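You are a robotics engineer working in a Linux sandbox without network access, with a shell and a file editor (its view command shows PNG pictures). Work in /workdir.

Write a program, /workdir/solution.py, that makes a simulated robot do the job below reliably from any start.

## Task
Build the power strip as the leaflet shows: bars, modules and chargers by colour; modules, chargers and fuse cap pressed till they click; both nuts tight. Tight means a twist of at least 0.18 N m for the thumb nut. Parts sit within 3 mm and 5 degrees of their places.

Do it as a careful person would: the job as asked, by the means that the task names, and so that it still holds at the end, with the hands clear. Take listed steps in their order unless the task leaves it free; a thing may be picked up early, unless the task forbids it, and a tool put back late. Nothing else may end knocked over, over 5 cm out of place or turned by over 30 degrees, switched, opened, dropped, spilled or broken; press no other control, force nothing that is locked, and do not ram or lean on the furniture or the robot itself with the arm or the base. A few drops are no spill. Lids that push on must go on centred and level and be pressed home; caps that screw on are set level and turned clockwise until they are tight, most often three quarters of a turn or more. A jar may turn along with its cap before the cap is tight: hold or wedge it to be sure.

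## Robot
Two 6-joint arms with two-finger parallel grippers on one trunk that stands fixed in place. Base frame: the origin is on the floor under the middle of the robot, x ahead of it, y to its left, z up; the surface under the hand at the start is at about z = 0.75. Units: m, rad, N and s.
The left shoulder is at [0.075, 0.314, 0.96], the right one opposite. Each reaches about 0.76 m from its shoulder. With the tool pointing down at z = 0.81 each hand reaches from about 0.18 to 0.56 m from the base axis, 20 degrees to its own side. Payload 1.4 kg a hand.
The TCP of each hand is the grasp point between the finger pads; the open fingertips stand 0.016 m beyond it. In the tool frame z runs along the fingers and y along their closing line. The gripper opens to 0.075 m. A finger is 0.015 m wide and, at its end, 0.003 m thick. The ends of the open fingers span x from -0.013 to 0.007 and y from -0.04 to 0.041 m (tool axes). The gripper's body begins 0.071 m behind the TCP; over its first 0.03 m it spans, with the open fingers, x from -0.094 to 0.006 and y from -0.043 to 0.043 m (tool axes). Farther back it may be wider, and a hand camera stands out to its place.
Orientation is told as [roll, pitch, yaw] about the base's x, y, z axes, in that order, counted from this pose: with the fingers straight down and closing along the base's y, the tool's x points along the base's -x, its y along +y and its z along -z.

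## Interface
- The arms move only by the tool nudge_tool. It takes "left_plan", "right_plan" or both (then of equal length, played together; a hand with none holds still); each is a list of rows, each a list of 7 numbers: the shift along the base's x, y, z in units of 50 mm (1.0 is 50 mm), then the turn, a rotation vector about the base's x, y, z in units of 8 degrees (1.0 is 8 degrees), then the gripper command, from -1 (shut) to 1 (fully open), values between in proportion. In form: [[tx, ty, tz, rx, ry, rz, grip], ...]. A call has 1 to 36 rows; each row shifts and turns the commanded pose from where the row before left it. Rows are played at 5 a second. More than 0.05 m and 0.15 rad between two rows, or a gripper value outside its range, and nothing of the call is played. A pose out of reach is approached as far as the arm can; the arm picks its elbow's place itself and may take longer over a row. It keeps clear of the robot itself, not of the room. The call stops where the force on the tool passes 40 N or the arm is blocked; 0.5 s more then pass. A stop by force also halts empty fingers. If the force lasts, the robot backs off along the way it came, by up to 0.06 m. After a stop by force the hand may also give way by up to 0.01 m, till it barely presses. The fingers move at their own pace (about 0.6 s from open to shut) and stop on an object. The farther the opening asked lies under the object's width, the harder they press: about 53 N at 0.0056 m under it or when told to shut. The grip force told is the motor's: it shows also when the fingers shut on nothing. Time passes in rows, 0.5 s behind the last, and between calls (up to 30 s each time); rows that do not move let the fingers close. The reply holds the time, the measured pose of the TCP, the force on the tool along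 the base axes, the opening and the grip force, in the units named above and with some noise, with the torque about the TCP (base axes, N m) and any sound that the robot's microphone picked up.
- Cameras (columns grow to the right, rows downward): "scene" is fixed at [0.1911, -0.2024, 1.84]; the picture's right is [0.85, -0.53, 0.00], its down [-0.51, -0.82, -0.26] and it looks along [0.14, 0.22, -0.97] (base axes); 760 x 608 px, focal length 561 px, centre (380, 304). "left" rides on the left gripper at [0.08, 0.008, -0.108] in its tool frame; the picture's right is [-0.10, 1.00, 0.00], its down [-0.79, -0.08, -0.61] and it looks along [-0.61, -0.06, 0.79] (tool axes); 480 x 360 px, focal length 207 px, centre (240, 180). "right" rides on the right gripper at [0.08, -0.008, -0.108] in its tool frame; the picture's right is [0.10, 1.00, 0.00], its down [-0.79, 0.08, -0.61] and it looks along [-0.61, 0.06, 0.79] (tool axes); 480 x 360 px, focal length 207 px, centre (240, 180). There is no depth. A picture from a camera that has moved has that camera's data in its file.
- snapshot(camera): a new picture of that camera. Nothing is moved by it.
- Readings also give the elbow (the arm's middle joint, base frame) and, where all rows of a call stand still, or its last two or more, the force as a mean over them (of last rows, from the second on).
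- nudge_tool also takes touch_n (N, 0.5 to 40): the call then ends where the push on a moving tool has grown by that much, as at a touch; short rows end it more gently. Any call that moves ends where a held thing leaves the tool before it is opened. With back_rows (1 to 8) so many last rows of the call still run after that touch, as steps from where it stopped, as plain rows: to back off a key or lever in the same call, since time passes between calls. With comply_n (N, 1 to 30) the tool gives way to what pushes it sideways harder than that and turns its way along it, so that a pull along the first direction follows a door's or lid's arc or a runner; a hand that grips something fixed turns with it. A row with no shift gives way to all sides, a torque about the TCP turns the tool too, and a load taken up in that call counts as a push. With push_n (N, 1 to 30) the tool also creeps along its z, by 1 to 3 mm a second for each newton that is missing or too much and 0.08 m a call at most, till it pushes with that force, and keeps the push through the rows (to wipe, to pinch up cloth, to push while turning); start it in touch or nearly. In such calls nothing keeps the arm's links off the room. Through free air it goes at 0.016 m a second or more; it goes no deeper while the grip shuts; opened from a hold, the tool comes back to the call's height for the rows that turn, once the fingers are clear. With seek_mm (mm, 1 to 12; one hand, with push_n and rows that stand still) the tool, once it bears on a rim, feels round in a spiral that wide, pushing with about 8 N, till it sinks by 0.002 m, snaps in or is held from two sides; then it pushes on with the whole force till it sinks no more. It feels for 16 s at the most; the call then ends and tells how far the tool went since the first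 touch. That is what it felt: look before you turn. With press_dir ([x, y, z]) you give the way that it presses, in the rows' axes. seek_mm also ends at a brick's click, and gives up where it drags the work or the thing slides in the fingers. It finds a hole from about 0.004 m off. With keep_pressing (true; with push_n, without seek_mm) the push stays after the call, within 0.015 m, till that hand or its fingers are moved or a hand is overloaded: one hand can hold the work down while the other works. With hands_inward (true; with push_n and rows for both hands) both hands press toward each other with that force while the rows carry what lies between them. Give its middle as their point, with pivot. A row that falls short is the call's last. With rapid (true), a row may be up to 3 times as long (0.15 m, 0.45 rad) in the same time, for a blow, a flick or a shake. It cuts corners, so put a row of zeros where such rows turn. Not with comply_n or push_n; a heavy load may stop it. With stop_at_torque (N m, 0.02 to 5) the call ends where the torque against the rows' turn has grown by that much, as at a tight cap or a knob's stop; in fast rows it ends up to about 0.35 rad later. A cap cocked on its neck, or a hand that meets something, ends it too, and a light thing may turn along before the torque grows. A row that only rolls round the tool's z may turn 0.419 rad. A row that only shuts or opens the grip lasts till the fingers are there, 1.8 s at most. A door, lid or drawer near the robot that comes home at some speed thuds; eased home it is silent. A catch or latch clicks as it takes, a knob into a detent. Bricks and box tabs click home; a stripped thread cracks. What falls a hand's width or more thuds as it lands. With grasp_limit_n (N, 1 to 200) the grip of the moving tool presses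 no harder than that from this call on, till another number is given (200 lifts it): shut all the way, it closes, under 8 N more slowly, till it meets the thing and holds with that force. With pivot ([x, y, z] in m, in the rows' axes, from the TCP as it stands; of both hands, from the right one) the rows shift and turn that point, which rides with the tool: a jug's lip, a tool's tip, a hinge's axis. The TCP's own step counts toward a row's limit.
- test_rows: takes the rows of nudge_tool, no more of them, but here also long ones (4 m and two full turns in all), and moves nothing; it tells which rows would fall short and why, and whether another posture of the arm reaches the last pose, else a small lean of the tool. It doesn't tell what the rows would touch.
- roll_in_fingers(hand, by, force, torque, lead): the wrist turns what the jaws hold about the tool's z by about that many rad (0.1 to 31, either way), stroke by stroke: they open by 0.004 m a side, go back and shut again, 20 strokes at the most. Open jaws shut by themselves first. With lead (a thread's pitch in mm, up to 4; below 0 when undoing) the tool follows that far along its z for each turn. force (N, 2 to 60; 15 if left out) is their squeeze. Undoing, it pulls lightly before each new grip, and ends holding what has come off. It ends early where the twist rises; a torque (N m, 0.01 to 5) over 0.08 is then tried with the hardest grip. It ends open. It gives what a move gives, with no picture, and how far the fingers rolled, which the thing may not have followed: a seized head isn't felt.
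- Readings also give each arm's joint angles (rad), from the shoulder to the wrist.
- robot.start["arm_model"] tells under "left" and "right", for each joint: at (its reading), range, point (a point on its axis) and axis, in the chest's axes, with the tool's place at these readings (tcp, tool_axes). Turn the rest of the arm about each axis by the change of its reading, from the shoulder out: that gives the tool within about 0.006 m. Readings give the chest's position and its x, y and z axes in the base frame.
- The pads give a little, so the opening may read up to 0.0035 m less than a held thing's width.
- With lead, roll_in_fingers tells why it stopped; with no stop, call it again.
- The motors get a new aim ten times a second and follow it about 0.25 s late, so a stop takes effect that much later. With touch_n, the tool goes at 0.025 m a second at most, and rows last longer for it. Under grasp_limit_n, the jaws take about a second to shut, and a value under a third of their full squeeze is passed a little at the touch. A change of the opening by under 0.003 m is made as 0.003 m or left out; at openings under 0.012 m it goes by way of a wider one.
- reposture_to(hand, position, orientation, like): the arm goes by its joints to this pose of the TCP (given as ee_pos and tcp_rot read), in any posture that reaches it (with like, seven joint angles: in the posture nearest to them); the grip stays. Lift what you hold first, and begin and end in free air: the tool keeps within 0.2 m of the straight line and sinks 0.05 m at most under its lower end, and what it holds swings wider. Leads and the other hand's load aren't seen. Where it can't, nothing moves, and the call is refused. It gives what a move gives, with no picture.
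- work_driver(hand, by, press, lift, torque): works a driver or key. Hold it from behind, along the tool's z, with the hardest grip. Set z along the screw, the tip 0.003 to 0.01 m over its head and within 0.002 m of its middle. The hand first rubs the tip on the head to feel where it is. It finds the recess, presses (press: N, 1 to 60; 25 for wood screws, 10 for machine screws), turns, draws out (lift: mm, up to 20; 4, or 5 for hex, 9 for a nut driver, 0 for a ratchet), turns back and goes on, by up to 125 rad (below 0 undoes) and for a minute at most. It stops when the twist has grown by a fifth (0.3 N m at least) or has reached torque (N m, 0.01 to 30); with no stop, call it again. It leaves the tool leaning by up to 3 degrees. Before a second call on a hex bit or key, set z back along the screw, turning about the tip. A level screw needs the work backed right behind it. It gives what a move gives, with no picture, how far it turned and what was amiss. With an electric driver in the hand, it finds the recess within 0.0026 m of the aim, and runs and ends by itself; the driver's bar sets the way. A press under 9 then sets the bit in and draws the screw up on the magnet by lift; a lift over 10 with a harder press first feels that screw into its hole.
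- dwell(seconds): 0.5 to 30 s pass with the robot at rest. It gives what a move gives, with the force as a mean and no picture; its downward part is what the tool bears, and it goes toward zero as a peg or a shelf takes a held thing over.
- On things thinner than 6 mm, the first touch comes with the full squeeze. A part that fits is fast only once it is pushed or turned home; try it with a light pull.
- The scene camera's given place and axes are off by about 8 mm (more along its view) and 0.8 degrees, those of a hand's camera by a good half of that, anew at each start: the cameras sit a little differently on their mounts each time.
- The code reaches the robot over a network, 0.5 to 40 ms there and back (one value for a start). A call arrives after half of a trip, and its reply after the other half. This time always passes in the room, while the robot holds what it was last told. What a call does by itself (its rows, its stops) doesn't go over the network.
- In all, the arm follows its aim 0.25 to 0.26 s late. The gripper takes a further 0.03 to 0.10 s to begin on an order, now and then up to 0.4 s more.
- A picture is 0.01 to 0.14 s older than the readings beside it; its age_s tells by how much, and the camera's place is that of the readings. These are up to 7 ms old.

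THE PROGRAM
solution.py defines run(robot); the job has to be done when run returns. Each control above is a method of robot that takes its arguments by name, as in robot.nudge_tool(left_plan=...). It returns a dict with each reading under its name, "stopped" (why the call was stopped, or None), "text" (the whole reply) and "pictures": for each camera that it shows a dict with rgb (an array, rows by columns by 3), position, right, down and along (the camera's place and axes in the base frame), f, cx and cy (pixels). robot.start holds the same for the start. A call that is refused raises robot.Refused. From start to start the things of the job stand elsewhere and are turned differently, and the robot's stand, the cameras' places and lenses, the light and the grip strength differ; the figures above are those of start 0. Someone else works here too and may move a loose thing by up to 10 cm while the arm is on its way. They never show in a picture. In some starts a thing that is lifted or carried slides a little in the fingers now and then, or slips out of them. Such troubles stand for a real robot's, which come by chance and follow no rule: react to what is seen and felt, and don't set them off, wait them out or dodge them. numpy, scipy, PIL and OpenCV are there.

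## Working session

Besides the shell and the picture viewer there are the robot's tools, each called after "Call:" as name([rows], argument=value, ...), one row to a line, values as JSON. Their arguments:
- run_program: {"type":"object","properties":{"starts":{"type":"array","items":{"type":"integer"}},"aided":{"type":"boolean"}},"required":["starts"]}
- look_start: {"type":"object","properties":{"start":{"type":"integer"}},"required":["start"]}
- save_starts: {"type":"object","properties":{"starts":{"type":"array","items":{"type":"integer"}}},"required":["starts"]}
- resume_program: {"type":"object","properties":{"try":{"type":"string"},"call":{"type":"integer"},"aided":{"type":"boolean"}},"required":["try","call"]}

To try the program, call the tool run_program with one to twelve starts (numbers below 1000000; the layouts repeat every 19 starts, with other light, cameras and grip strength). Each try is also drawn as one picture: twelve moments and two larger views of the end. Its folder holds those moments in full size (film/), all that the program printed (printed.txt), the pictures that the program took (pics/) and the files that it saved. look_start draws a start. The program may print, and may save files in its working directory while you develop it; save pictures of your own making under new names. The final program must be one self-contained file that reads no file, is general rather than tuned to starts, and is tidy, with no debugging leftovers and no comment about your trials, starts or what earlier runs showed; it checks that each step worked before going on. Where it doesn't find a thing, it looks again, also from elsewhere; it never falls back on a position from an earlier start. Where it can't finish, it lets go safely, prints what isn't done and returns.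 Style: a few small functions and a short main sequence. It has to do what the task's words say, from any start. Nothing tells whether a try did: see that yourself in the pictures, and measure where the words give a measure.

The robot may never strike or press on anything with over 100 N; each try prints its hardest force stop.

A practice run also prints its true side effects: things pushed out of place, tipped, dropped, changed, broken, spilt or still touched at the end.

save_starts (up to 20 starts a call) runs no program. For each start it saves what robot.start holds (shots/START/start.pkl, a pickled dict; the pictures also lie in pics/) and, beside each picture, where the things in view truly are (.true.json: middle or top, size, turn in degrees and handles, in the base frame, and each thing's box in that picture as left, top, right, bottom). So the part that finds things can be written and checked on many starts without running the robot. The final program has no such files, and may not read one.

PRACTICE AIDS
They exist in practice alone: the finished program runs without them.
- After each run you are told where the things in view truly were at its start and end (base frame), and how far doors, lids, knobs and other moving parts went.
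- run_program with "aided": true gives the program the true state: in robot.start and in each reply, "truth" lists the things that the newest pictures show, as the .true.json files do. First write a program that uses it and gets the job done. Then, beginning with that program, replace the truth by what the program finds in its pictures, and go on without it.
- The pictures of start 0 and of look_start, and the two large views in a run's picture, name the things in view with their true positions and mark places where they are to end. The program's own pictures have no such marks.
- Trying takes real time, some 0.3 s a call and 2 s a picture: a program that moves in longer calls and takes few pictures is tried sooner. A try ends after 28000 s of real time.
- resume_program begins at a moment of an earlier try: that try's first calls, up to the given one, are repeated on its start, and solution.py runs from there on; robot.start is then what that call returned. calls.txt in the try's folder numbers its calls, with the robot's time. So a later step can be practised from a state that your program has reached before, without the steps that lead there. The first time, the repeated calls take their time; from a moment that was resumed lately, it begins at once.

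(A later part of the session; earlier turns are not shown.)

Call:
run_program(starts=[220,221,222,223,224,225,226,227,228,229])

```text
start 220: the program ran to its end; ended at 455 s after 495 calls; force stops 0; side effects: none; picture: runs/054_start220/film.png
truly, at the start (base frame, m): strip chassis middle [0.488, -0.029, 0.784], turned -87.0 degrees; brown bus bar middle [0.68, 0.112, 0.759], turned -88.0 degrees; green bus bar middle [0.629, 0.165, 0.761], turned -80.0 degrees; blue bus bar middle [0.563, 0.16, 0.761], turned -87.0 degrees; module deck middle [0.616, -0.274, 0.766], turned -84.0 degrees; face plate middle [0.347, -0.028, 0.764], turned -84.0 degrees; end block middle [0.368, -0.294, 0.76], turned -134.0 degrees; end block middle [0.424, -0.548, 0.76], turned -125.0 degrees; fuse module middle [0.436, 0.329, 0.766], turned -80.0 degrees; lamp module middle [0.403, 0.233, 0.765], turned -87.0 degrees; white socket module middle [0.337, 0.323, 0.764], turned -88.0 degrees; red socket module middle [0.487, 0.21, 0.764], turned -87.0 degrees; blue socket module middle [0.34, 0.212, 0.764], turned -82.0 degrees; usb module middle [0.503, 0.438, 0.764], turned -11.0 degrees; thumb nut middle [0.526, -0.317, 0.758], turned -160.0 degrees; thumb nut middle [0.718, -0.28, 0.758], turned -144.0 degrees
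truly, at the end (base frame, m): strip chassis middle [0.488, -0.029, 0.784], turned -87.0 degrees; brown bus bar middle [0.444, -0.009, 0.759], turned -87.0 degrees; green bus bar middle [0.629, 0.165, 0.761], turned -80.0 degrees; blue bus bar middle [0.563, 0.16, 0.761], turned -87.0 degrees; module deck middle [0.616, -0.274, 0.766], turned -84.0 degrees; face plate middle [0.347, -0.028, 0.764], turned -84.0 degrees; end block middle [0.368, -0.294, 0.76], turned -134.0 degrees; end block middle [0.424, -0.548, 0.76], turned -125.0 degrees; fuse module middle [0.436, 0.329, 0.766], turned -80.0 degrees; lamp module middle [0.403, 0.233, 0.765], turned -87.0 degrees; white socket module middle [0.337, 0.323, 0.764], turned -88.0 degrees; red socket module middle [0.487, 0.21, 0.764], turned -87.0 degrees; blue socket module middle [0.34, 0.212, 0.764], turned -82.0 degrees; usb module middle [0.503, 0.438, 0.764], turned -11.0 degrees; thumb nut middle [0.526, -0.317, 0.758], turned -160.0 degrees; thumb nut middle [0.718, -0.28, 0.758], turned -144.0 degrees
brown bar: it has missed its clips
brown bar: it has missed its clips
brown bar: it has missed its clips
brown bar: it has missed its clips
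brown bar: it has missed its clips
brown bar: it has missed its clips
brown bar: it has missed its clips
brown bar: it has missed its clips
left 20 brown bar

start 221: the program ran to its end; ended at 1821 s after 1374 calls; force stops 0; side effects: none; picture: runs/054_start221/film.png
truly, at the start (base frame, m): strip chassis middle [0.382, -0.025, 0.784], turned -86.0 degrees; brown bus bar middle [0.496, 0.162, 0.761], turned -87.0 degrees; green bus bar middle [0.55, 0.168, 0.759], turned -88.0 degrees; blue bus bar middle [0.463, 0.16, 0.761], turned -87.0 degrees; module deck middle [0.531, -0.27, 0.766], turned -79.0 degrees; face plate middle [0.256, -0.039, 0.764], turned -82.0 degrees; end block middle [0.295, -0.273, 0.76], turned 69.0 degrees; end block middle [0.411, -0.512, 0.76], turned 125.0 degrees; cartridge fuse middle [0.398, 0.307, 0.769], turned -87.0 degrees; fuse module middle [0.345, 0.313, 0.766], turned -94.0 degrees; lamp module middle [0.323, 0.231, 0.765], turned -92.0 degrees; white socket module middle [0.23, 0.32, 0.764], turned -83.0 degrees; red socket module middle [0.403, 0.227, 0.764], turned -88.0 degrees; blue socket module middle [0.25, 0.221, 0.764], turned 6.0 degrees; usb module middle [0.285, 0.41, 0.764], turned 9.0 degrees; thumb nut middle [0.299, -0.335, 0.758], turned -26.0 degrees
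truly, at the end (base frame, m): strip chassis middle [0.382, -0.025, 0.784], turned -86.0 degrees; brown bus bar middle [0.364, -0.028, 0.767], turned -86.0 degrees; module deck middle [0.383, -0.024, 0.782], turned -86.0 degrees; face plate middle [0.383, -0.025, 0.805], turned -86.0 degrees; end block middle [0.372, 0.146, 0.793], turned 94.0 degrees; end block middle [0.393, -0.196, 0.793], turned -86.0 degrees; fuse module middle [0.375, 0.101, 0.799], turned -86.0 degrees; lamp module middle [0.378, 0.051, 0.799], turned -87.0 degrees; white socket module middle [0.381, 0.001, 0.797], turned -86.0 degrees; red socket module middle [0.384, -0.049, 0.797], turned -86.0 degrees; blue socket module middle [0.388, -0.099, 0.797], turned -87.0 degrees; usb module middle [0.391, -0.149, 0.797], turned -87.0 degrees; thumb nut middle [0.371, 0.147, 0.815], turned 102.0 degrees; thumb nut middle [0.393, -0.197, 0.815], turned 12.0 degrees; fuse cap middle [0.375, 0.101, 0.823], turned -32.0 degrees; white test charger middle [0.381, 0.001, 0.825], turned -86.0 degrees
left 0 []

start 222: the program ran to its end; ended at 1802 s after 1290 calls; force stops 0; side effects: none; picture: runs/054_start222/film.png
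truly, at the start (base frame, m): strip chassis middle [0.388, -0.029, 0.784], turned -87.0 degrees; brown bus bar middle [0.496, 0.162, 0.761], turned -87.0 degrees; green bus bar middle [0.585, 0.119, 0.759], turned -95.0 degrees; blue bus bar middle [0.463, 0.16, 0.761], turned -87.0 degrees; module deck middle [0.512, -0.228, 0.766], turned -89.0 degrees; face plate middle [0.28, -0.027, 0.764], turned -88.0 degrees; end block middle [0.274, -0.348, 0.76], turned 143.0 degrees; end block middle [0.329, -0.432, 0.76], turned -175.0 degrees; cartridge fuse middle [0.398, 0.307, 0.769], turned -87.0 degrees; fuse module middle [0.317, 0.34, 0.766], turned -91.0 degrees; lamp module middle [0.324, 0.236, 0.765], turned -77.0 degrees; white socket module middle [0.223, 0.295, 0.764], turned -21.0 degrees; red socket module middle [0.402, 0.222, 0.764], turned -94.0 degrees; blue socket module middle [0.25, 0.225, 0.764], turned -78.0 degrees; usb module middle [0.253, 0.395, 0.764], turned -174.0 degrees; thumb nut middle [0.427, -0.391, 0.758], turned -132.0 degrees
truly, at the end (base frame, m): strip chassis middle [0.388, -0.029, 0.784], turned -87.0 degrees; brown bus bar middle [0.369, -0.031, 0.767], turned -87.0 degrees; module deck middle [0.388, -0.029, 0.782], turned -87.0 degrees; face plate middle [0.389, -0.029, 0.805], turned -87.0 degrees; end block middle [0.379, 0.143, 0.793], turned -87.0 degrees; end block middle [0.396, -0.2, 0.793], turned -87.0 degrees; fuse module middle [0.381, 0.096, 0.799], turned -87.0 degrees; lamp module middle [0.384, 0.046, 0.799], turned -87.0 degrees; white socket module middle [0.387, -0.004, 0.797], turned -87.0 degrees; red socket module middle [0.389, -0.054, 0.797], turned -87.0 degrees; blue socket module middle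 [0.392, -0.104, 0.797], turned -87.0 degrees; usb module middle [0.395, -0.154, 0.797], turned 93.0 degrees; thumb nut middle [0.379, 0.143, 0.815], turned -78.0 degrees; thumb nut middle [0.397, -0.2, 0.815], turned -84.0 degrees; fuse cap middle [0.381, 0.096, 0.823], turned 164.0 degrees; white test charger middle [0.387, -0.004, 0.825], turned -87.0 degrees
left 0 []

start 223: the program ran to its end; ended at 1732 s after 1259 calls; force stops 0; side effects: none; picture: runs/054_start223/film.png
truly, at the start (base frame, m): strip chassis middle [0.438, -0.079, 0.784], turned -87.0 degrees; brown bus bar middle [0.546, 0.112, 0.761], turned -87.0 degrees; green bus bar middle [0.6, 0.087, 0.76], turned -95.0 degrees; blue bus bar middle [0.513, 0.11, 0.761], turned -87.0 degrees; module deck middle [0.582, -0.284, 0.766], turned -89.0 degrees; face plate middle [0.309, -0.13, 0.764], turned -86.0 degrees; end block middle [0.333, -0.42, 0.76], turned -42.0 degrees; end block middle [0.325, -0.551, 0.76], turned 32.0 degrees; cartridge fuse middle [0.448, 0.257, 0.769], turned -87.0 degrees; fuse module middle [0.306, 0.227, 0.766], turned -67.0 degrees; lamp module middle [0.385, 0.21, 0.765], turned -106.0 degrees; white socket module middle [0.292, 0.324, 0.764], turned 56.0 degrees; red socket module middle [0.452, 0.178, 0.764], turned 2.0 degrees; blue socket module middle [0.299, 0.116, 0.764], turned -112.0 degrees; usb module middle [0.42, 0.343, 0.764], turned -43.0 degrees; thumb nut middle [0.516, -0.558, 0.758], turned -10.0 degrees
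truly, at the end (base frame, m): strip chassis middle [0.437, -0.079, 0.784], turned -87.0 degrees; brown bus bar middle [0.419, -0.081, 0.767], turned -87.0 degrees; module deck middle [0.438, -0.079, 0.782], turned -87.0 degrees; face plate middle [0.438, -0.079, 0.805], turned -87.0 degrees; end block middle [0.429, 0.093, 0.793], turned 93.0 degrees; end block middle [0.446, -0.25, 0.793], turned 93.0 degrees; fuse module middle [0.432, 0.046, 0.799], turned -87.0 degrees; lamp module middle [0.434, -0.004, 0.799], turned 93.0 degrees; white socket module middle [0.437, -0.054, 0.797], turned -87.0 degrees; red socket module middle [0.44, -0.104, 0.797], turned -87.0 degrees; blue socket module middle [0.442, -0.154, 0.797], turned -87.0 degrees; usb module middle [0.445, -0.204, 0.797], turned -87.0 degrees; thumb nut middle [0.446, -0.25, 0.815], turned 10.0 degrees; thumb nut middle [0.428, 0.093, 0.815], turned 42.0 degrees; fuse cap middle [0.432, 0.046, 0.823], turned -127.0 degrees; white test charger middle [0.437, -0.054, 0.825], turned -87.0 degrees
left 0 []

start 224: the program ran to its end; ended at 1780 s after 1289 calls; force stops 0; side effects: none; picture: runs/054_start224/film.png
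truly, at the start (base frame, m): strip chassis middle [0.382, 0.035, 0.784], turned -85.0 degrees; brown bus bar middle [0.496, 0.212, 0.761], turned -87.0 degrees; green bus bar middle [0.54, 0.209, 0.761], turned -94.0 degrees; blue bus bar middle [0.463, 0.21, 0.761], turned -87.0 degrees; module deck middle [0.522, -0.147, 0.766], turned -93.0 degrees; face plate middle [0.273, 0.015, 0.764], turned -87.0 degrees; end block middle [0.29, -0.279, 0.76], turned 171.0 degrees; end block middle [0.287, -0.4, 0.76], turned -129.0 degrees; cartridge fuse middle [0.398, 0.357, 0.769], turned -87.0 degrees; fuse module middle [0.332, 0.348, 0.766], turned -84.0 degrees; lamp module middle [0.343, 0.279, 0.765], turned -82.0 degrees; white socket module middle [0.237, 0.353, 0.764], turned 129.0 degrees; red socket module middle [0.407, 0.298, 0.764], turned -95.0 degrees; blue socket module middle [0.249, 0.25, 0.764], turned -110.0 degrees; usb module middle [0.425, 0.44, 0.764], turned -12.0 degrees; thumb nut middle [0.407, -0.448, 0.758], turned -169.0 degrees
truly, at the end (base frame, m): strip chassis middle [0.382, 0.035, 0.784], turned -85.0 degrees; module deck middle [0.382, 0.035, 0.782], turned -85.0 degrees; face plate middle [0.382, 0.035, 0.805], turned -85.0 degrees; end block middle [0.366, 0.205, 0.793], turned -85.0 degrees; end block middle [0.396, -0.136, 0.793], turned -85.0 degrees; fuse module middle [0.371, 0.159, 0.799], turned -85.0 degrees; lamp module middle [0.375, 0.109, 0.799], turned -85.0 degrees; white socket module middle [0.38, 0.06, 0.797], turned -85.0 degrees; red socket module middle [0.384, 0.01, 0.797], turned -85.0 degrees; blue socket module middle [0.388, -0.04, 0.797], turned 95.0 degrees; usb module middle [0.393, -0.09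, 0.797], turned -86.0 degrees; thumb nut middle [0.397, -0.137, 0.815], turned -154.0 degrees; thumb nut middle [0.367, 0.206, 0.815], turned 19.0 degrees; fuse cap middle [0.371, 0.159, 0.823], turned -103.0 degrees; white test charger middle [0.379, 0.059, 0.826], turned 95.0 degrees; red test charger middle [0.384, 0.01, 0.825], turned -85.0 degrees
left 0 []

start 225: the program ran to its end; ended at 1749 s after 1241 calls; force stops 0; side effects: none; picture: runs/054_start225/film.png
truly, at the start (base frame, m): strip chassis middle [0.48, 0.046, 0.784], turned -87.0 degrees; brown bus bar middle [0.596, 0.262, 0.761], turned -87.0 degrees; green bus bar middle [0.629, 0.264, 0.761], turned -87.0 degrees; blue bus bar middle [0.563, 0.26, 0.761], turned -87.0 degrees; module deck middle [0.617, -0.132, 0.766], turned -87.0 degrees; face plate middle [0.373, 0.065, 0.764], turned -87.0 degrees; end block middle [0.367, -0.322, 0.76], turned 156.0 degrees; end block middle [0.367, -0.172, 0.76], turned -96.0 degrees; cartridge fuse middle [0.498, 0.407, 0.769], turned -87.0 degrees; fuse module middle [0.401, 0.388, 0.766], turned -90.0 degrees; lamp module middle [0.43, 0.3, 0.765], turned -89.0 degrees; white socket module middle [0.323, 0.412, 0.764], turned 2.0 degrees; red socket module middle [0.498, 0.316, 0.764], turned -75.0 degrees; blue socket module middle [0.317, 0.34, 0.764], turned -87.0 degrees; usb module middle [0.406, 0.49, 0.764], turned -85.0 degrees; thumb nut middle [0.619, -0.378, 0.758], turned -70.0 degrees
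truly, at the end (base frame, m): strip chassis middle [0.479, 0.045, 0.784], turned -88.0 degrees; brown bus bar middle [0.46, 0.044, 0.767], turned 92.0 degrees; module deck middle [0.479, 0.045, 0.782], turned -88.0 degrees; face plate middle [0.479, 0.045, 0.805], turned -88.0 degrees; end block middle [0.486, -0.126, 0.793], turned -87.0 degrees; end block middle [0.471, 0.218, 0.793], turned -87.0 degrees; fuse module middle [0.474, 0.17, 0.799], turned -88.0 degrees; lamp module middle [0.476, 0.12, 0.799], turned -88.0 degrees; white socket module middle [0.478, 0.07, 0.797], turned -88.0 degrees; red socket module middle [0.48, 0.02, 0.797], turned -88.0 degrees; blue socket module middle [0.482, -0.03, 0.797], turned 92.0 degrees; usb module middle [0.483, -0.08, 0.797], turned 92.0 degrees; thumb nut middle [0.486, -0.127, 0.815], turned -69.0 degrees; thumb nut middle [0.472, 0.217, 0.815], turned 178.0 degrees; fuse cap middle [0.474, 0.17, 0.823], turned 162.0 degrees; white test charger middle [0.478, 0.07, 0.826], turned -87.0 degrees
left 0 []

start 226: the program ran to its end; ended at 903 s after 1408 calls; force stops 0; side effects: none; picture: runs/054_start226/film.png
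truly, at the start (base frame, m): strip chassis middle [0.388, -0.079, 0.784], turned -87.0 degrees; brown bus bar middle [0.496, 0.112, 0.761], turned -87.0 degrees; green bus bar middle [0.559, 0.079, 0.759], turned -94.0 degrees; blue bus bar middle [0.463, 0.11, 0.761], turned -87.0 degrees; module deck middle [0.516, -0.287, 0.766], turned -87.0 degrees; face plate middle [0.249, -0.086, 0.764], turned -84.0 degrees; end block middle [0.28, -0.406, 0.76], turned 104.0 degrees; end block middle [0.276, -0.544, 0.76], turned -1.0 degrees; cartridge fuse middle [0.398, 0.257, 0.769], turned -87.0 degrees; fuse module middle [0.44, 0.312, 0.766], turned 102.0 degrees; lamp module middle [0.328, 0.181, 0.765], turned -77.0 degrees; white socket module middle [0.224, 0.311, 0.764], turned 91.0 degrees; red socket module middle [0.395, 0.176, 0.764], turned -84.0 degrees; blue socket module middle [0.254, 0.187, 0.764], turned -97.0 degrees; usb module middle [0.25, 0.382, 0.764], turned 140.0 degrees; thumb nut middle [0.719, -0.216, 0.758], turned 177.0 degrees
truly, at the end (base frame, m): strip chassis middle [0.388, -0.079, 0.784], turned -87.0 degrees; brown bus bar middle [0.496, 0.105, 0.761], turned -87.0 degrees; green bus bar middle [0.559, 0.079, 0.759], turned -94.0 degrees; blue bus bar middle [0.463, 0.11, 0.761], turned -87.0 degrees; module deck middle [0.516, -0.287, 0.766], turned -87.0 degrees; face plate middle [0.249, -0.086, 0.764], turned -84.0 degrees; end block middle [0.28, -0.406, 0.76], turned 104.0 degrees; end block middle [0.276, -0.544, 0.76], turned -1.0 degrees; fuse module middle [0.44, 0.312, 0.766], turned 102.0 degrees; lamp module middle [0.328, 0.181, 0.765], turned -77.0 degrees; white socket module middle [0.224, 0.311, 0.764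], turned 91.0 degrees; red socket module middle [0.395, 0.176, 0.764], turned -84.0 degrees; blue socket module middle [0.254, 0.187, 0.764], turned -97.0 degrees; usb module middle [0.25, 0.382, 0.764], turned 140.0 degrees; thumb nut middle [0.719, -0.216, 0.758], turned 177.0 degrees; thumb nut middle [0.453, -0.557, 0.758], turned 150.0 degrees
brown bar: it does not go in
brown bar: it has missed its clips
brown bar: it does not go in
brown bar: it has missed its clips
brown bar: it does not go in
brown bar: it has missed its clips
brown bar: it does not go in
brown bar: it has missed its clips
left 20 brown bar

start 227: the program ran to its end; ended at 1824 s after 1245 calls; force stops 0; side effects: none; picture: runs/054_start227/film.png
truly, at the start (base frame, m): strip chassis middle [0.538, -0.029, 0.784], turned -87.0 degrees; brown bus bar middle [0.646, 0.162, 0.761], turned -87.0 degrees; green bus bar middle [0.711, 0.187, 0.759], turned -82.0 degrees; blue bus bar middle [0.613, 0.16, 0.761], turned -87.0 degrees; module deck middle [0.665, -0.227, 0.766], turned -93.0 degrees; face plate middle [0.414, -0.07, 0.764], turned -86.0 degrees; end block middle [0.399, -0.334, 0.76], turned -16.0 degrees; end block middle [0.407, -0.458, 0.76], turned 21.0 degrees; cartridge fuse middle [0.548, 0.307, 0.769], turned -87.0 degrees; fuse module middle [0.51, 0.358, 0.766], turned -109.0 degrees; lamp module middle [0.401, 0.243, 0.765], turned -86.0 degrees; white socket module middle [0.372, 0.32, 0.764], turned 121.0 degrees; red socket module middle [0.537, 0.217, 0.764], turned -2.0 degrees; blue socket module middle [0.377, 0.168, 0.764], turned -150.0 degrees; usb module middle [0.518, 0.463, 0.764], turned -156.0 degrees; thumb nut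 middle [0.574, -0.327, 0.758], turned -77.0 degrees
truly, at the end (base frame, m): strip chassis middle [0.538, -0.029, 0.784], turned -87.0 degrees; brown bus bar middle [0.519, -0.031, 0.767], turned -87.0 degrees; module deck middle [0.539, -0.029, 0.782], turned -87.0 degrees; face plate middle [0.538, -0.029, 0.805], turned -87.0 degrees; end block middle [0.53, 0.143, 0.793], turned -86.0 degrees; end block middle [0.547, -0.201, 0.793], turned -88.0 degrees; fuse module middle [0.532, 0.096, 0.799], turned -87.0 degrees; lamp module middle [0.535, 0.046, 0.799], turned -87.0 degrees; white socket module middle [0.538, -0.004, 0.797], turned 93.0 degrees; red socket module middle [0.54, -0.054, 0.797], turned -87.0 degrees; blue socket module middle [0.543, -0.104, 0.797], turned -87.0 degrees; usb module middle [0.545, -0.154, 0.797], turned -87.0 degrees; thumb nut middle [0.547, -0.2, 0.815], turned -96.0 degrees; thumb nut middle [0.529, 0.143, 0.815], turned -63.0 degrees; fuse cap middle [0.532, 0.096, 0.823], turned 37.0 degrees; white test charger middle [0.538, -0.005, 0.825], turned -87.0 degrees
left 0 []

start 228: the program ran to its end; ended at 1790 s after 1317 calls; force stops 0; side effects: none; picture: runs/054_start228/film.png
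truly, at the start (base frame, m): strip chassis middle [0.388, 0.122, 0.784], turned -87.0 degrees; brown bus bar middle [0.576, 0.296, 0.759], turned -89.0 degrees; green bus bar middle [0.529, 0.314, 0.761], turned -87.0 degrees; blue bus bar middle [0.463, 0.31, 0.761], turned -87.0 degrees; module deck middle [0.517, -0.082, 0.766], turned -87.0 degrees; face plate middle [0.284, 0.111, 0.764], turned -86.0 degrees; end block middle [0.284, -0.13, 0.76], turned -94.0 degrees; end block middle [0.309, -0.353, 0.76], turned -137.0 degrees; cartridge fuse middle [0.398, 0.457, 0.769], turned -87.0 degrees; fuse module middle [0.312, 0.491, 0.766], turned -101.0 degrees; lamp module middle [0.322, 0.386, 0.765], turned -96.0 degrees; white socket module middle [0.217, 0.502, 0.764], turned 0.0 degrees; red socket module middle [0.403, 0.379, 0.764], turned -71.0 degrees; blue socket module middle [0.247, 0.415, 0.764], turned 38.0 degrees; usb module middle [0.317, 0.575, 0.764], turned 4.0 degrees; thumb nut middle [0.26, -0.281, 0.758], turned 48.0 degrees
truly, at the end (base frame, m): strip chassis middle [0.388, 0.122, 0.784], turned -87.0 degrees; module deck middle [0.387, 0.123, 0.782], turned -87.0 degrees; face plate middle [0.388, 0.123, 0.805], turned -87.0 degrees; end block middle [0.379, 0.294, 0.793], turned -87.0 degrees; end block middle [0.396, -0.049, 0.793], turned -87.0 degrees; fuse module middle [0.38, 0.248, 0.799], turned -87.0 degrees; lamp module middle [0.383, 0.198, 0.799], turned 93.0 degrees; white socket module middle [0.386, 0.148, 0.797], turned -87.0 degrees; red socket module middle [0.389, 0.098, 0.797], turned -87.0 degrees; blue socket module middle [0.391, 0.048, 0.797], turned -87.0 degrees; usb module middle [0.394, -0.002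, 0.797], turned -87.0 degrees; thumb nut middle [0.397, -0.049, 0.815], turned 25.0 degrees; thumb nut middle [0.378, 0.294, 0.815], turned -19.0 degrees; fuse cap middle [0.38, 0.248, 0.823], turned -150.0 degrees; white test charger middle [0.386, 0.148, 0.826], turned -86.0 degrees; red test charger middle [0.389, 0.097, 0.825], turned -86.0 degrees
left 0 []

start 229: the program ran to its end; ended at 1836 s after 1271 calls; force stops 0; side effects: none; picture: runs/054_start229/film.png
truly, at the start (base frame, m): strip chassis middle [0.538, -0.029, 0.784], turned -87.0 degrees; brown bus bar middle [0.646, 0.162, 0.761], turned -87.0 degrees; green bus bar middle [0.679, 0.164, 0.761], turned -87.0 degrees; blue bus bar middle [0.613, 0.16, 0.761], turned -87.0 degrees; module deck middle [0.669, -0.192, 0.766], turned -91.0 degrees; face plate middle [0.398, -0.034, 0.764], turned -84.0 degrees; end block middle [0.415, -0.278, 0.76], turned 153.0 degrees; end block middle [0.659, -0.435, 0.76], turned -161.0 degrees; cartridge fuse middle [0.548, 0.307, 0.769], turned -87.0 degrees; fuse module middle [0.436, 0.306, 0.766], turned -79.0 degrees; lamp module middle [0.477, 0.236, 0.765], turned -167.0 degrees; white socket module middle [0.453, 0.374, 0.764], turned -83.0 degrees; red socket module middle [0.546, 0.254, 0.764], turned -78.0 degrees; blue socket module middle [0.385, 0.213, 0.764], turned -64.0 degrees; usb module middle [0.531, 0.388, 0.764], turned -131.0 degrees; thumb nut middle [0.573, -0.317, 0.758], turned -107.0 degrees
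truly, at the end (base frame, m): strip chassis middle [0.538, -0.029, 0.784], turned -87.0 degrees; brown bus bar middle [0.519, -0.029, 0.767], turned -87.0 degrees; module deck middle [0.538, -0.029, 0.782], turned -87.0 degrees; face plate middle [0.539, -0.029, 0.805], turned 93.0 degrees; end block middle [0.529, 0.142, 0.793], turned 93.0 degrees; end block middle [0.547, -0.2, 0.793], turned -87.0 degrees; fuse module middle [0.532, 0.096, 0.799], turned -87.0 degrees; lamp module middle [0.534, 0.046, 0.799], turned 93.0 degrees; white socket module middle [0.537, -0.004, 0.797], turned -87.0 degrees; red socket module middle [0.54, -0.054, 0.797], turned -87.0 degrees; blue socket module middle [0.542, -0.104, 0.797], turned -87.0 degrees; usb module middle [0.545, -0.154, 0.797], turned -88.0 degrees; thumb nut middle [0.529, 0.143, 0.815], turned -51.0 degrees; thumb nut middle [0.547, -0.201, 0.815], turned -81.0 degrees; fuse cap middle [0.532, 0.096, 0.823], turned 164.0 degrees; white test charger middle [0.537, -0.005, 0.825], turned -87.0 degrees
green bar: the arm was stopped
left 0 []
```

```bash
cd /workdir; ./sm 054; cat st; ./st 054_start220 'install brown' 70
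```

```text
== 220 L11 #495: broBA:h1:h9 <<brown bar: it has missed its clips>> <<brown bar: it has missed its clips>>:h1:h4 <<brown bar: it has missed its clips>> <<brown bar: it has missed its clips>> <<brown bar: it has missed its clips>> <<brown bar: it has missed its clips>> <<brown bar: it has missed its clips>> <<brown bar: it has missed its clips>>
== 221 L12 #1374: broBA:h1 greBA bluBA DE blaMO:s22 greMO:s22 whiMO:s22 redMO:s22 bluMO:s22 greMO:s22 endBL endBL facPL thuNU:h2:24/0.03 thuNU:24/-0.01 FU:h2 fusCA:h1:s22 whiCH:s22 redCH:h10:s22:[-0.4 -3.5 0.5 -1.2 -0.3 0.9] bluCH:s22
== 222 L13 #1290: broBA greBA bluBA DE blaMO:s22 greMO:s22 whiMO:s22 redMO:s22 bluMO:s14 greMO:s22 endBL:h2 endBL facPL:h1 thuNU:24/-0.07 thuNU:24/-0.05 FU fusCA:s14 whiCH:h2:s22 redCH:h1:s22 bluCH:s22
== 223 L14 #1259: broBA:h1 greBA bluBA:h1 DE blaMO:s14 greMO:s22 whiMO:s22 redMO:s22 bluMO:s22 greMO:s22 endBL endBL:h1 facPL thuNU:23/0.0 thuNU:24/-0.1 FU:h1 fusCA:h2:s22 whiCH:s22 redCH:h5:s22 bluCH:s22
== 224 L15 #1289: broBA:h1 greBA bluBA DE blaMO:s22 greMO:s22 whiMO:s22 redMO:s22 bluMO:s22 greMO:s22 endBL endBL facPL:h1 thuNU:24/-0.02 thuNU:h1:24/-0.07 FU fusCA:h1:s22 whiCH:s22 redCH:h3:s22 bluCH:s22
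== 225 L16 #1241: broBA:h2 greBA bluBA DE blaMO:s22 greMO:s14 whiMO:s22 redMO:s22 bluMO:s22 greMO:s22 endBL endBL facPL thuNU:h2:24/-0.02 thuNU:23/-0.13 FU:h1 fusCA:s22 whiCH:s22 redCH:s22 bluCH:s22
== 226 L17 #1408: broBA <<brown bar: it does not go in>>:h10 <<brown bar: it has missed its clips>> <<brown bar: it does not go in>>:h1 <<brown bar: it has missed its clips>>:h5 <<brown bar: it does not go in>>:h8 <<brown bar: it has missed its clips>>:h9 <<brown bar: it does not go in>>:h2 <<brown bar: it has missed its clips>>
== 227 L18 #1245: broBA greBA:[ 0.5 -0. -0.1 -0.1 -4.1 0.6] bluBA DE blaMO:s22 greMO:s22 whiMO:s22 redMO:s22 bluMO:s22 greMO:s22 endBL endBL facPL thuNU:h3:23/0.12 thuNU:24/-0.04 FU fusCA:s14 whiCH:s22 redCH:s22 bluCH:s22
== 228 L0 #1317: broBA greBA:h2 bluBA DE blaMO:s22 greMO:s22 whiMO:s22 redMO:s22 bluMO:s22 greMO:s22 endBL endBL facPL thuNU:h1:24/0.0 thuNU:24/0.07 FU fusCA:h2:s22 whiCH:h5:s22 redCH:h1:s22 bluCH:h2:s29
== 229 L1 #1271: broBA greBA {#122 6 (left hand): the held thing left the tool; the commanded pose is now the } <<green bar: the arm was stopped>> bluBA:h1 DE blaMO:s22 greMO:s22 whiMO:s22 redMO:s22 bluMO:h1:s14 greMO:s22 endBL endBL facPL thuNU:23/-0.01 thuNU:23/0.02 FU fusCA:h1:s22 whiCH:h1:s22 redCH:s22 bluCH:s22
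#!/bin/bash
# st RUN 'start regex' nlines [exclude] [width]
sed -n "/$2/,\$p" /workdir/runs/$1*/log.txt | grep -v -E "${4:-^see|shot|miss|route|KEEP}" | head -${3:-40} | sed -E "s/'size': \[[^]]*\], //; s/, 'foot_top_z': \[[^]]*\]//; s/'centre': //; s/ +/ /g; s/\[ /[/g; s/'grasp_limit_n'/G/; s/; the commanded pose is now the measured one//" | cut -c1-${5:-200}
===== install brown bar
way brown bar 22.6465 [(0, 6896, 3)] 4 2
#49 117.0 l 18 at [651.4 118.3 815. ] lag [0.9 -2.2 -2.9] F [-3.6 0.6 0.2] w 28.0
#51 118.4 l 3 at [660.2 118.2 793.6] lag [1.1 0.8 -2. ] F [-1.7 1.9 0.4] w 17.0
#52 119.3 l 2 at [661.5 116.9 794.5] lag [0.2 0.3 -2.3] F [-1.2 -0.4 0.3] w 17.0
#54 120.6 l 3 at [672.1 117. 774.7] lag [0.7 0.6 -1.9] F [-1.6 0.2 0.2] w 17.0
#55 121.8 l 3 at [672.3 117.1 771.5] lag [-5.4 2.5 -18.8] F [-0.9 1.2 3.1] w 17.0 felt [-11.1 2.7 -5.4 0.5 2.9 0.4]
 TRUE brown bar est [680.6 113.1 759.1] 92.0 true None
#57 123.6 l 2 {G: 6} at [672.5 117. 770.2] lag [-4.9 2.3 -17.4] F [-1.8 0.3 1.3] w 2.5
#58 125.5 l 7 at [668.9 117.7 791.6] lag [5.5 -1.6 13.9] F [0.1 -0.3 -1.3] w 2.5
#59 126.5 l 2 {G: 200} at [668.9 117.7 791.6] lag [5.5 -1.6 13.9] F [-0.2 0.2 -1.2] w 2.5
 TRUE brown bar est [676.1 114. 779.9] 91.8 true None
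in hand [-0.3 0.1 1.7 0.4 -0.8 0.3] 0.0025
#61 130.2 l 14 at [468.8 -22. 823.4] lag [-2.6 -3.1 -2. ] F [1.4 -0.4 -0.4] w 2.5
#62 134.0 r 16 at [490.3 -249.9 891.1] lag [-0.5 0.8 -2.1] F [-0.9 0.1 -0.3] w 20.0
#67 136.1 l 3 at [467.5 -26.2 807.1] lag [-0.9 -1.2 -0.7] F [0.4 0.2 -0.9] w 2.5
 off 43.4 [-0.1 -0.5 26.8 -0.3 0.4 0.2] [0. -0.] False [0.4 0.2 -0.9]
#70 137.6 l 3 at [467.5 -26. 802. ] lag [0.8 -1.5 -0.1] F [-0.8 0. -1.1] w 2.5
 off 26.2 [-0. -0.5 21.5 -0.2 0.2 -0.2] [0. 0.] False [-0.8 0. -1.1]
#73 139.2 l 3 at [467.6 -27.3 797.9] lag [-0.4 0.4 -0.7] F [-1.5 0.8 -0.5] w 2.5
 off 22.1 [1.5 -0.4 17.4 0.1 -0.5 -0.1] [0. 0.] False [-1.5 0.8 -0.5]
#76 140.8 l 3 at [469.5 -27.4 798.9] lag [-1.5 1.6 -5.3] F [0.3 0.2 0.5] w 2.5
 off 21.5 [1.8 1.6 18.4 0.5 -1. 0. ] [0. 0.] False [0.3 0.2 0.5]
#79 142.3 l 3 at [467.5 -24.7 807.4] lag [1. -2.8 4.2] F [-1.4 0.9 -1. ] w 2.5
 off 22.2 [-0.4 -0.4 26.9 -0.3 0.1 -0. ] [-0. 0.] True [-1.4 0.9 -1. ]
#82 143.9 l 3 at [469.6 -25.7 805.1] lag [-2. -1.3 -2.2] F [-0.4 0.2 0.5] w 2.5
 off 27.7 [0.8 1.8 24.6 0.5 -0.3 -0.1] [-0. 0.] False [-0.4 0.2 0.5]
#85 145.5 l 3 at [467.8 -25. 803.2] lag [-1.2 -2.4 -2.5] F [0. 0.2 0.3] w 2.5
 off 25.1 [-0. -0.1 22.7 -0. -0.1 0.1] [-0. 0.] False [0. 0.2 0.3]
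#88 147.0 l 3 at [468.1 -24.9 799.3] lag [-0.6 -1.9 -0.8] F [-0.1 0.4 -0.1] w 2.5
 off 22.9 [-0.2 0.2 18.8 0.1 0.1 -0.1] [-0. 0.] False [-0.1 0.4 -0.1]
#91 148.6 l 3 at [466.7 -24.6 793.6] lag [0.2 -2.2 0.4] F [-1.1 -0.2 -1.2] w 2.5
 off 18.9 [-0.5 -1.2 13.2 -0.4 0.2 0. ] [-0. 0.] False [-1.1 -0.2 -1.2]
#94 150.1 l 3 at [467.1 -24.5 790.5] lag [0.9 -2.1 0.2] F [-0.9 0.8 -0.9] w 2.5
 off 13.9 [-0.7 -0.8 10. -0.1 0.2 0. ] [-0. 0.] False [-0.9 0.8 -0.9]
#97 151.7 l 3 at [467.3 -24.6 786.2] lag [1.3 -3. -0.2] F [0.3 -0.2 -0.9] w 2.5
 off 10.2 [-0.6 -0.6 5.8 -0.2 0.3 -0. ] [-0. 0.] False [0.3 -0.2 -0.9]
#100 153.5 l 3 at [467.6 -24.7 783.6] lag [0.9 -3.4 1.6] F [-4.5 3. 0.2] w 2.5
 off 7.1 [-0.5 -0.2 3.2 -0.2 0.4 0. ] [-0. 0.] False [-4.5 3. 0.2]
#103 155.1 l 3 at [467.2 -25. 781.9] lag [1.3 -3.4 0.7] F [-1.3 0.3 0. ] w 2.5
 off 4.7 [-0.2 -0.7 1.6 -0.2 0.2 -0.1] [-0. 0.] False [-1.3 0.3 0. ]
#106 156.4 l 2 at [467.7 -25. 780.5] lag [0.6 -1.8 -3.5] F [-3.9 3. -0.4] w 2.5
 off [-0.2 -0.2 0.1 -0.5 0.2 -0. ]
#107 158.0 l 5 at [467.7 -24.7 780.1] lag [-8. 5.7 -17.2] F [-0.5 1.4 4.2] w 2.5
#108 159.1 l 3 at [468.4 -25. 784.2] lag [-0.4 -2.5 -3.7] F [-2.5 2.2 0.3] w 2.5
PRESSED False 5 [-0.6 0. 3.9 -0.7 -0.3 -0. ]
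#111 160.7 l 3 at [468. -25.2 787.3] lag [1.1 -4.5 6. ] F [-0.9 1.3 -1.3] w 2.5
 off 1.8 [-0.1 -0. 6.9 -0.5 0.2 -0.1] [0.1 -0.4] True [-0.9 1.3 -1.3]
#114 162.3 l 3 at [467.3 -25.2 784.5] lag [0.7 -4.2 0.4] F [0.1 0.5 -0.7] w 2.5
 off 6.8 [-0.3 -0.6 4.1 0. 0.4 0. ] [0.1 -0.4] False [0.1 0.5 -0.7]
#117 163.9 l 3 at [467.9 -25.3 783.5] lag [0.2 -3.9 -1.3] F [-1.2 1.5 0.1] w 2.5
 off 5.0 [-0.2 -0. 3.2 -0.1 0.4 -0.1] [0.1 -0.4] False [-1.2 1.5 0.1]
#120 165.4 l 3 at [467.5 -25.2 780.6] lag [-0.4 -3.8 -5.1] F [-0.8 2.1 0.7] w 2.5
 off 3.9 [-0.4 -0.4 0.3 -0.1 0.3 -0. ] [0.1 -0.4] False [-0.8 2.1 0.7]
#123 167.0 l 3 at [468. -25.3 780.7] lag [-0.1 -4.7 -3.2] F [-2.3 2.7 1.8] w 2.5 felt [-3. 8.2 -4. 1. 1.4 0.2]
 off 1.8 [-0.3 0.1 0.4 -0.3 0.1 -0. ] [0.1 -0.4] False [-2.3 2.7 1.8]
#126 168.6 l 3 at [468. -25.6 780.8] lag [-1.3 -4.1 -7.6] F [1.2 0. 4.3] w 2.5 felt [-6. 12.1 -9.4 2.1 2.4 0.6]
 off 1.7 [-0.2 0. 0.4 -0.4 0.3 -0. ] [0.1 -0.4] False [1.2 0. 4.3]
#129 170.1 l 3 at [468.6 -25.9 787.7] lag [1.1 -6. 4.7] F [-1.5 0.6 -1. ] w 2.5
 off 1.4 [0. 0.6 7.4 -0.5 0.6 -0. ] [0.6 0.4] True [-1.5 0.6 -1. ]
#132 171.7 l 3 at [467.8 -26.1 786.1] lag [1.2 -4.9 -0.1] F [-1. 1.9 -0.5] w 2.5
 off 7.5 [0.1 -0.3 5.7 -0.4 0.6 0. ] [0.6 0.4] False [-1. 1.9 -0.5]
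#135 173.2 l 3 at [467.8 -26.2 782.6] lag [1. -4.6 -1.8] F [-2.9 4.2 -0.5] w 2.5
 off 7.2 [0.2 -0.3 2.3 -0.5 0.5 -0.2] [0.6 0.4] False [-2.9 4.2 -0.5]
#138 174.7 l 3 at [468.4 -25.8 782.5] lag [0.9 -5.2 -1.2] F [-0.3 0.8 -0.5] w 2.5
 off 3.0 [-0.2 0.4 2.1 -0.2 0.5 -0. ] [0.6 0.4] False [-0.3 0.8 -0.5]
#141 176.3 l 3 at [468.1 -26.1 780.6] lag [0.1 -4.7 -7.1] F [-1.6 2.7 2.1] w 2.5 felt [-3.2 8.5 -1.2 1. 1.4 0.7]
 off 2.0 [0.1 0. 0.3 -0.4 0.2 0. ] [0.6 0.4] False [-1.6 2.7 2.1]
#144 177.9 l 3 at [468.8 -26.3 788.4] lag [1.1 -4.6 5.3] F [1.5 -1.2 0.1] w 2.5
 off 1.5 [0.2 0.8 8. -0.2 0.4 -0.2] [-1.2 -0.1] True [1.5 -1.2 0.1]
```

```bash
cd /workdir && ./st 054_start220 '^#58 ' 60 'route|KEEP' 170; cat sh.py
```

```text
#58 125.5 l 7 at [668.9 117.7 791.6] lag [5.5 -1.6 13.9] F [0.1 -0.3 -1.3] w 2.5
#59 126.5 l 2 {G: 200} at [668.9 117.7 791.6] lag [5.5 -1.6 13.9] F [-0.2 0.2 -1.2] w 2.5
#60 shot 25 left
see left brown bar 138 0.99 False [0.1 -0.2 0.1 -0.4 -0.7 0.4]
see left green bar 237 0.68 False [-0.8 -0.1 0.3 -0.2 0.1 0. ]
 TRUE brown bar est [676.1 114. 779.9] 91.8 true None
in hand [-0.3 0.1 1.7 0.4 -0.8 0.3] 0.0025
#61 130.2 l 14 at [468.8 -22. 823.4] lag [-2.6 -3.1 -2. ] F [1.4 -0.4 -0.4] w 2.5
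#62 134.0 r 16 at [490.3 -249.9 891.1] lag [-0.5 0.8 -2.1] F [-0.9 0.1 -0.3] w 20.0
#63 shot 26 right
see right chassis 500 0.8 False [-0.3 -0.6 1. 0. -0.1 -0. ]
see right brown bar 311 0.84 False [1.8 1.1 -0.7 0.9 0.2 0.1]
#64 shot 27 left
see left brown bar 148 0.92 False [0. 0. 0. 0. 0. 0.]
see left chassis 500 0.94 False [0.3 1.3 0.6 -0. 0.1 0.1]
#65 shot 28 left
see left brown bar 74 0.87 False [-0.2 -0.1 0.1 -0.1 0.1 0.2]
see left chassis 500 0.94 False [0.1 0.2 0.3 0. 0. -0. ]
#66 shot 29 right
see right chassis 500 0.78 False [0.1 -0.2 0.5 -0. -0.1 -0. ]
see right brown bar 69 0.74 False [0. -0. -0. -0.2 0.1 0.1]
#67 136.1 l 3 at [467.5 -26.2 807.1] lag [-0.9 -1.2 -0.7] F [0.4 0.2 -0.9] w 2.5
 off 43.4 [-0.1 -0.5 26.8 -0.3 0.4 0.2] [0. -0.] False [0.4 0.2 -0.9]
#68 shot 30 left
see left brown bar 71 0.83 False [0. 0. 0. 0. 0. 0.]
see left chassis 500 0.98 False [0.4 0.4 -0. 0.1 -0. -0.1]
#69 shot 31 right
see right chassis 500 0.74 False [0.2 0.3 0. -0.1 0. 0. ]
see right brown bar 69 0.93 False [-0.1 -0.5 0.1 -0.2 -0.3 -0.3]
#70 137.6 l 3 at [467.5 -26. 802. ] lag [0.8 -1.5 -0.1] F [-0.8 0. -1.1] w 2.5
 off 26.2 [-0. -0.5 21.5 -0.2 0.2 -0.2] [0. 0.] False [-0.8 0. -1.1]
#71 shot 32 left
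see left brown bar 71 0.84 False [0. 0. 0. 0. 0. 0.]
see left chassis 500 0.99 False [0.3 -0.1 0.3 -0. 0. -0.1]
#72 shot 33 right
see right chassis 500 0.81 False [0.2 0.1 -0.1 -0.1 0. 0. ]
see right brown bar 70 0.91 False [-0. -0.1 -0. -0.1 -0.1 -0.1]
#73 139.2 l 3 at [467.6 -27.3 797.9] lag [-0.4 0.4 -0.7] F [-1.5 0.8 -0.5] w 2.5
 off 22.1 [1.5 -0.4 17.4 0.1 -0.5 -0.1] [0. 0.] False [-1.5 0.8 -0.5]
#74 shot 34 left
see left brown bar 71 0.84 False [0. 0. 0. 0. 0. 0.]
see left chassis 500 0.99 False [-0.3 0.1 0.3 0. -0. -0.1]
#75 shot 35 right
see right chassis 500 0.81 False [0. -0. 0.1 -0.1 -0. -0. ]
see right brown bar 70 0.88 False [-0.1 0. -0. 0.3 -0.8 -0.8]
#76 140.8 l 3 at [469.5 -27.4 798.9] lag [-1.5 1.6 -5.3] F [0.3 0.2 0.5] w 2.5
 off 21.5 [1.8 1.6 18.4 0.5 -1. 0. ] [0. 0.] False [0.3 0.2 0.5]
#77 shot 36 left
see left brown bar 71 0.77 False [0. 0. 0. 0. 0. 0.]
see left chassis 500 1.0 False [0.2 0.1 0.2 0.1 0. -0.1]
#78 shot 37 right
see right chassis 500 0.76 False [0. 0.1 0.1 -0. -0. -0. ]
see right brown bar 69 0.97 False [-0.1 -0.1 -0. 0.1 -0.4 -0.3]
#79 142.3 l 3 at [467.5 -24.7 807.4] lag [1. -2.8 4.2] F [-1.4 0.9 -1. ] w 2.5
 off 22.2 [-0.4 -0.4 26.9 -0.3 0.1 -0. ] [-0. 0.] True [-1.4 0.9 -1. ]
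#80 shot 38 left
see left brown bar 71 0.84 False [0. 0. 0. 0. 0. 0.]
see left chassis 500 0.99 False [-0.1 0.4 0.1 0. -0.1 0.1]
#81 shot 39 right
see right chassis 500 0.79 False [0. -0.1 0.1 -0. -0. -0. ]
#!/usr/bin/env python3
# sh.py run idx... [-s scale] [-c x0,y0,x1,y1] [-f (fit first)] [-n (no overlay)]
from lib import *
import sys,argparse,glob
ap=argparse.ArgumentParser(); ap.add_argument('run'); ap.add_argument('idx',nargs='+',type=int); ap.add_argument('-s',type=float,default=2); ap.add_argument('-c',default='0,0,480,360'); ap.add_argument('-f',action='store_true'); ap.add_argument('-n',action='store_true'); ap.add_argument('-k',type=int,default=2)
a=ap.parse_args(); S=sol(); S.note=lambda *x:print(*[(y/S.doubt(1,1)) if isinstance(y,np.ndarray) and y.shape==(6,) else y for y in x])
run=glob.glob('runs/'+a.run+'*')[0][5:]
sh=shots(run); x0,y0,x1,y1=map(int,a.c.split(',')); ims=[]
for i in a.idx:
    d=sh[i]; w,arm,v=world_of(S,d,run)
    if a.f:
        class R: world=w; view=staticmethod(lambda arm:v); chassis=w.parts[0]
        S.look(R,arm)
    im=cv2.warpAffine(d['pic']['rgb'],np.float32([[a.s,0,-x0*a.s],[0,a.s,-y0*a.s]]),(int((x1-x0)*a.s),int((y1-y0)*a.s)),flags=cv2.INTER_CUBIC)
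    C=arm.where()@arm.mount
    for p in [] if a.n else w.parts:
        L=S.inv(C)@p.where(); e=S.visible_edges(v,p.shape,L,w.scene(C,p))
        if not len(e.points): continue
        o,wt,_=e.offsets(L,1.5)
        for u,ok in zip((v.pixels(S.apply(L,e.points))-[x0,y0])*a.s,(wt>0)&(abs(o)<.9)): cv2.circle(im,tuple(np.round(u*8).astype(int)),5,(0,255,255) if ok else (255,0,255),-1,cv2.LINE_AA,3)
    cv2.putText(im,'%d #%d'%(i%len(sh),d['call']),(4,14),0,.5,(255,255,0))
    ims.append(im)
save('a.png',montage(ims,min(a.k,len(ims))))
```

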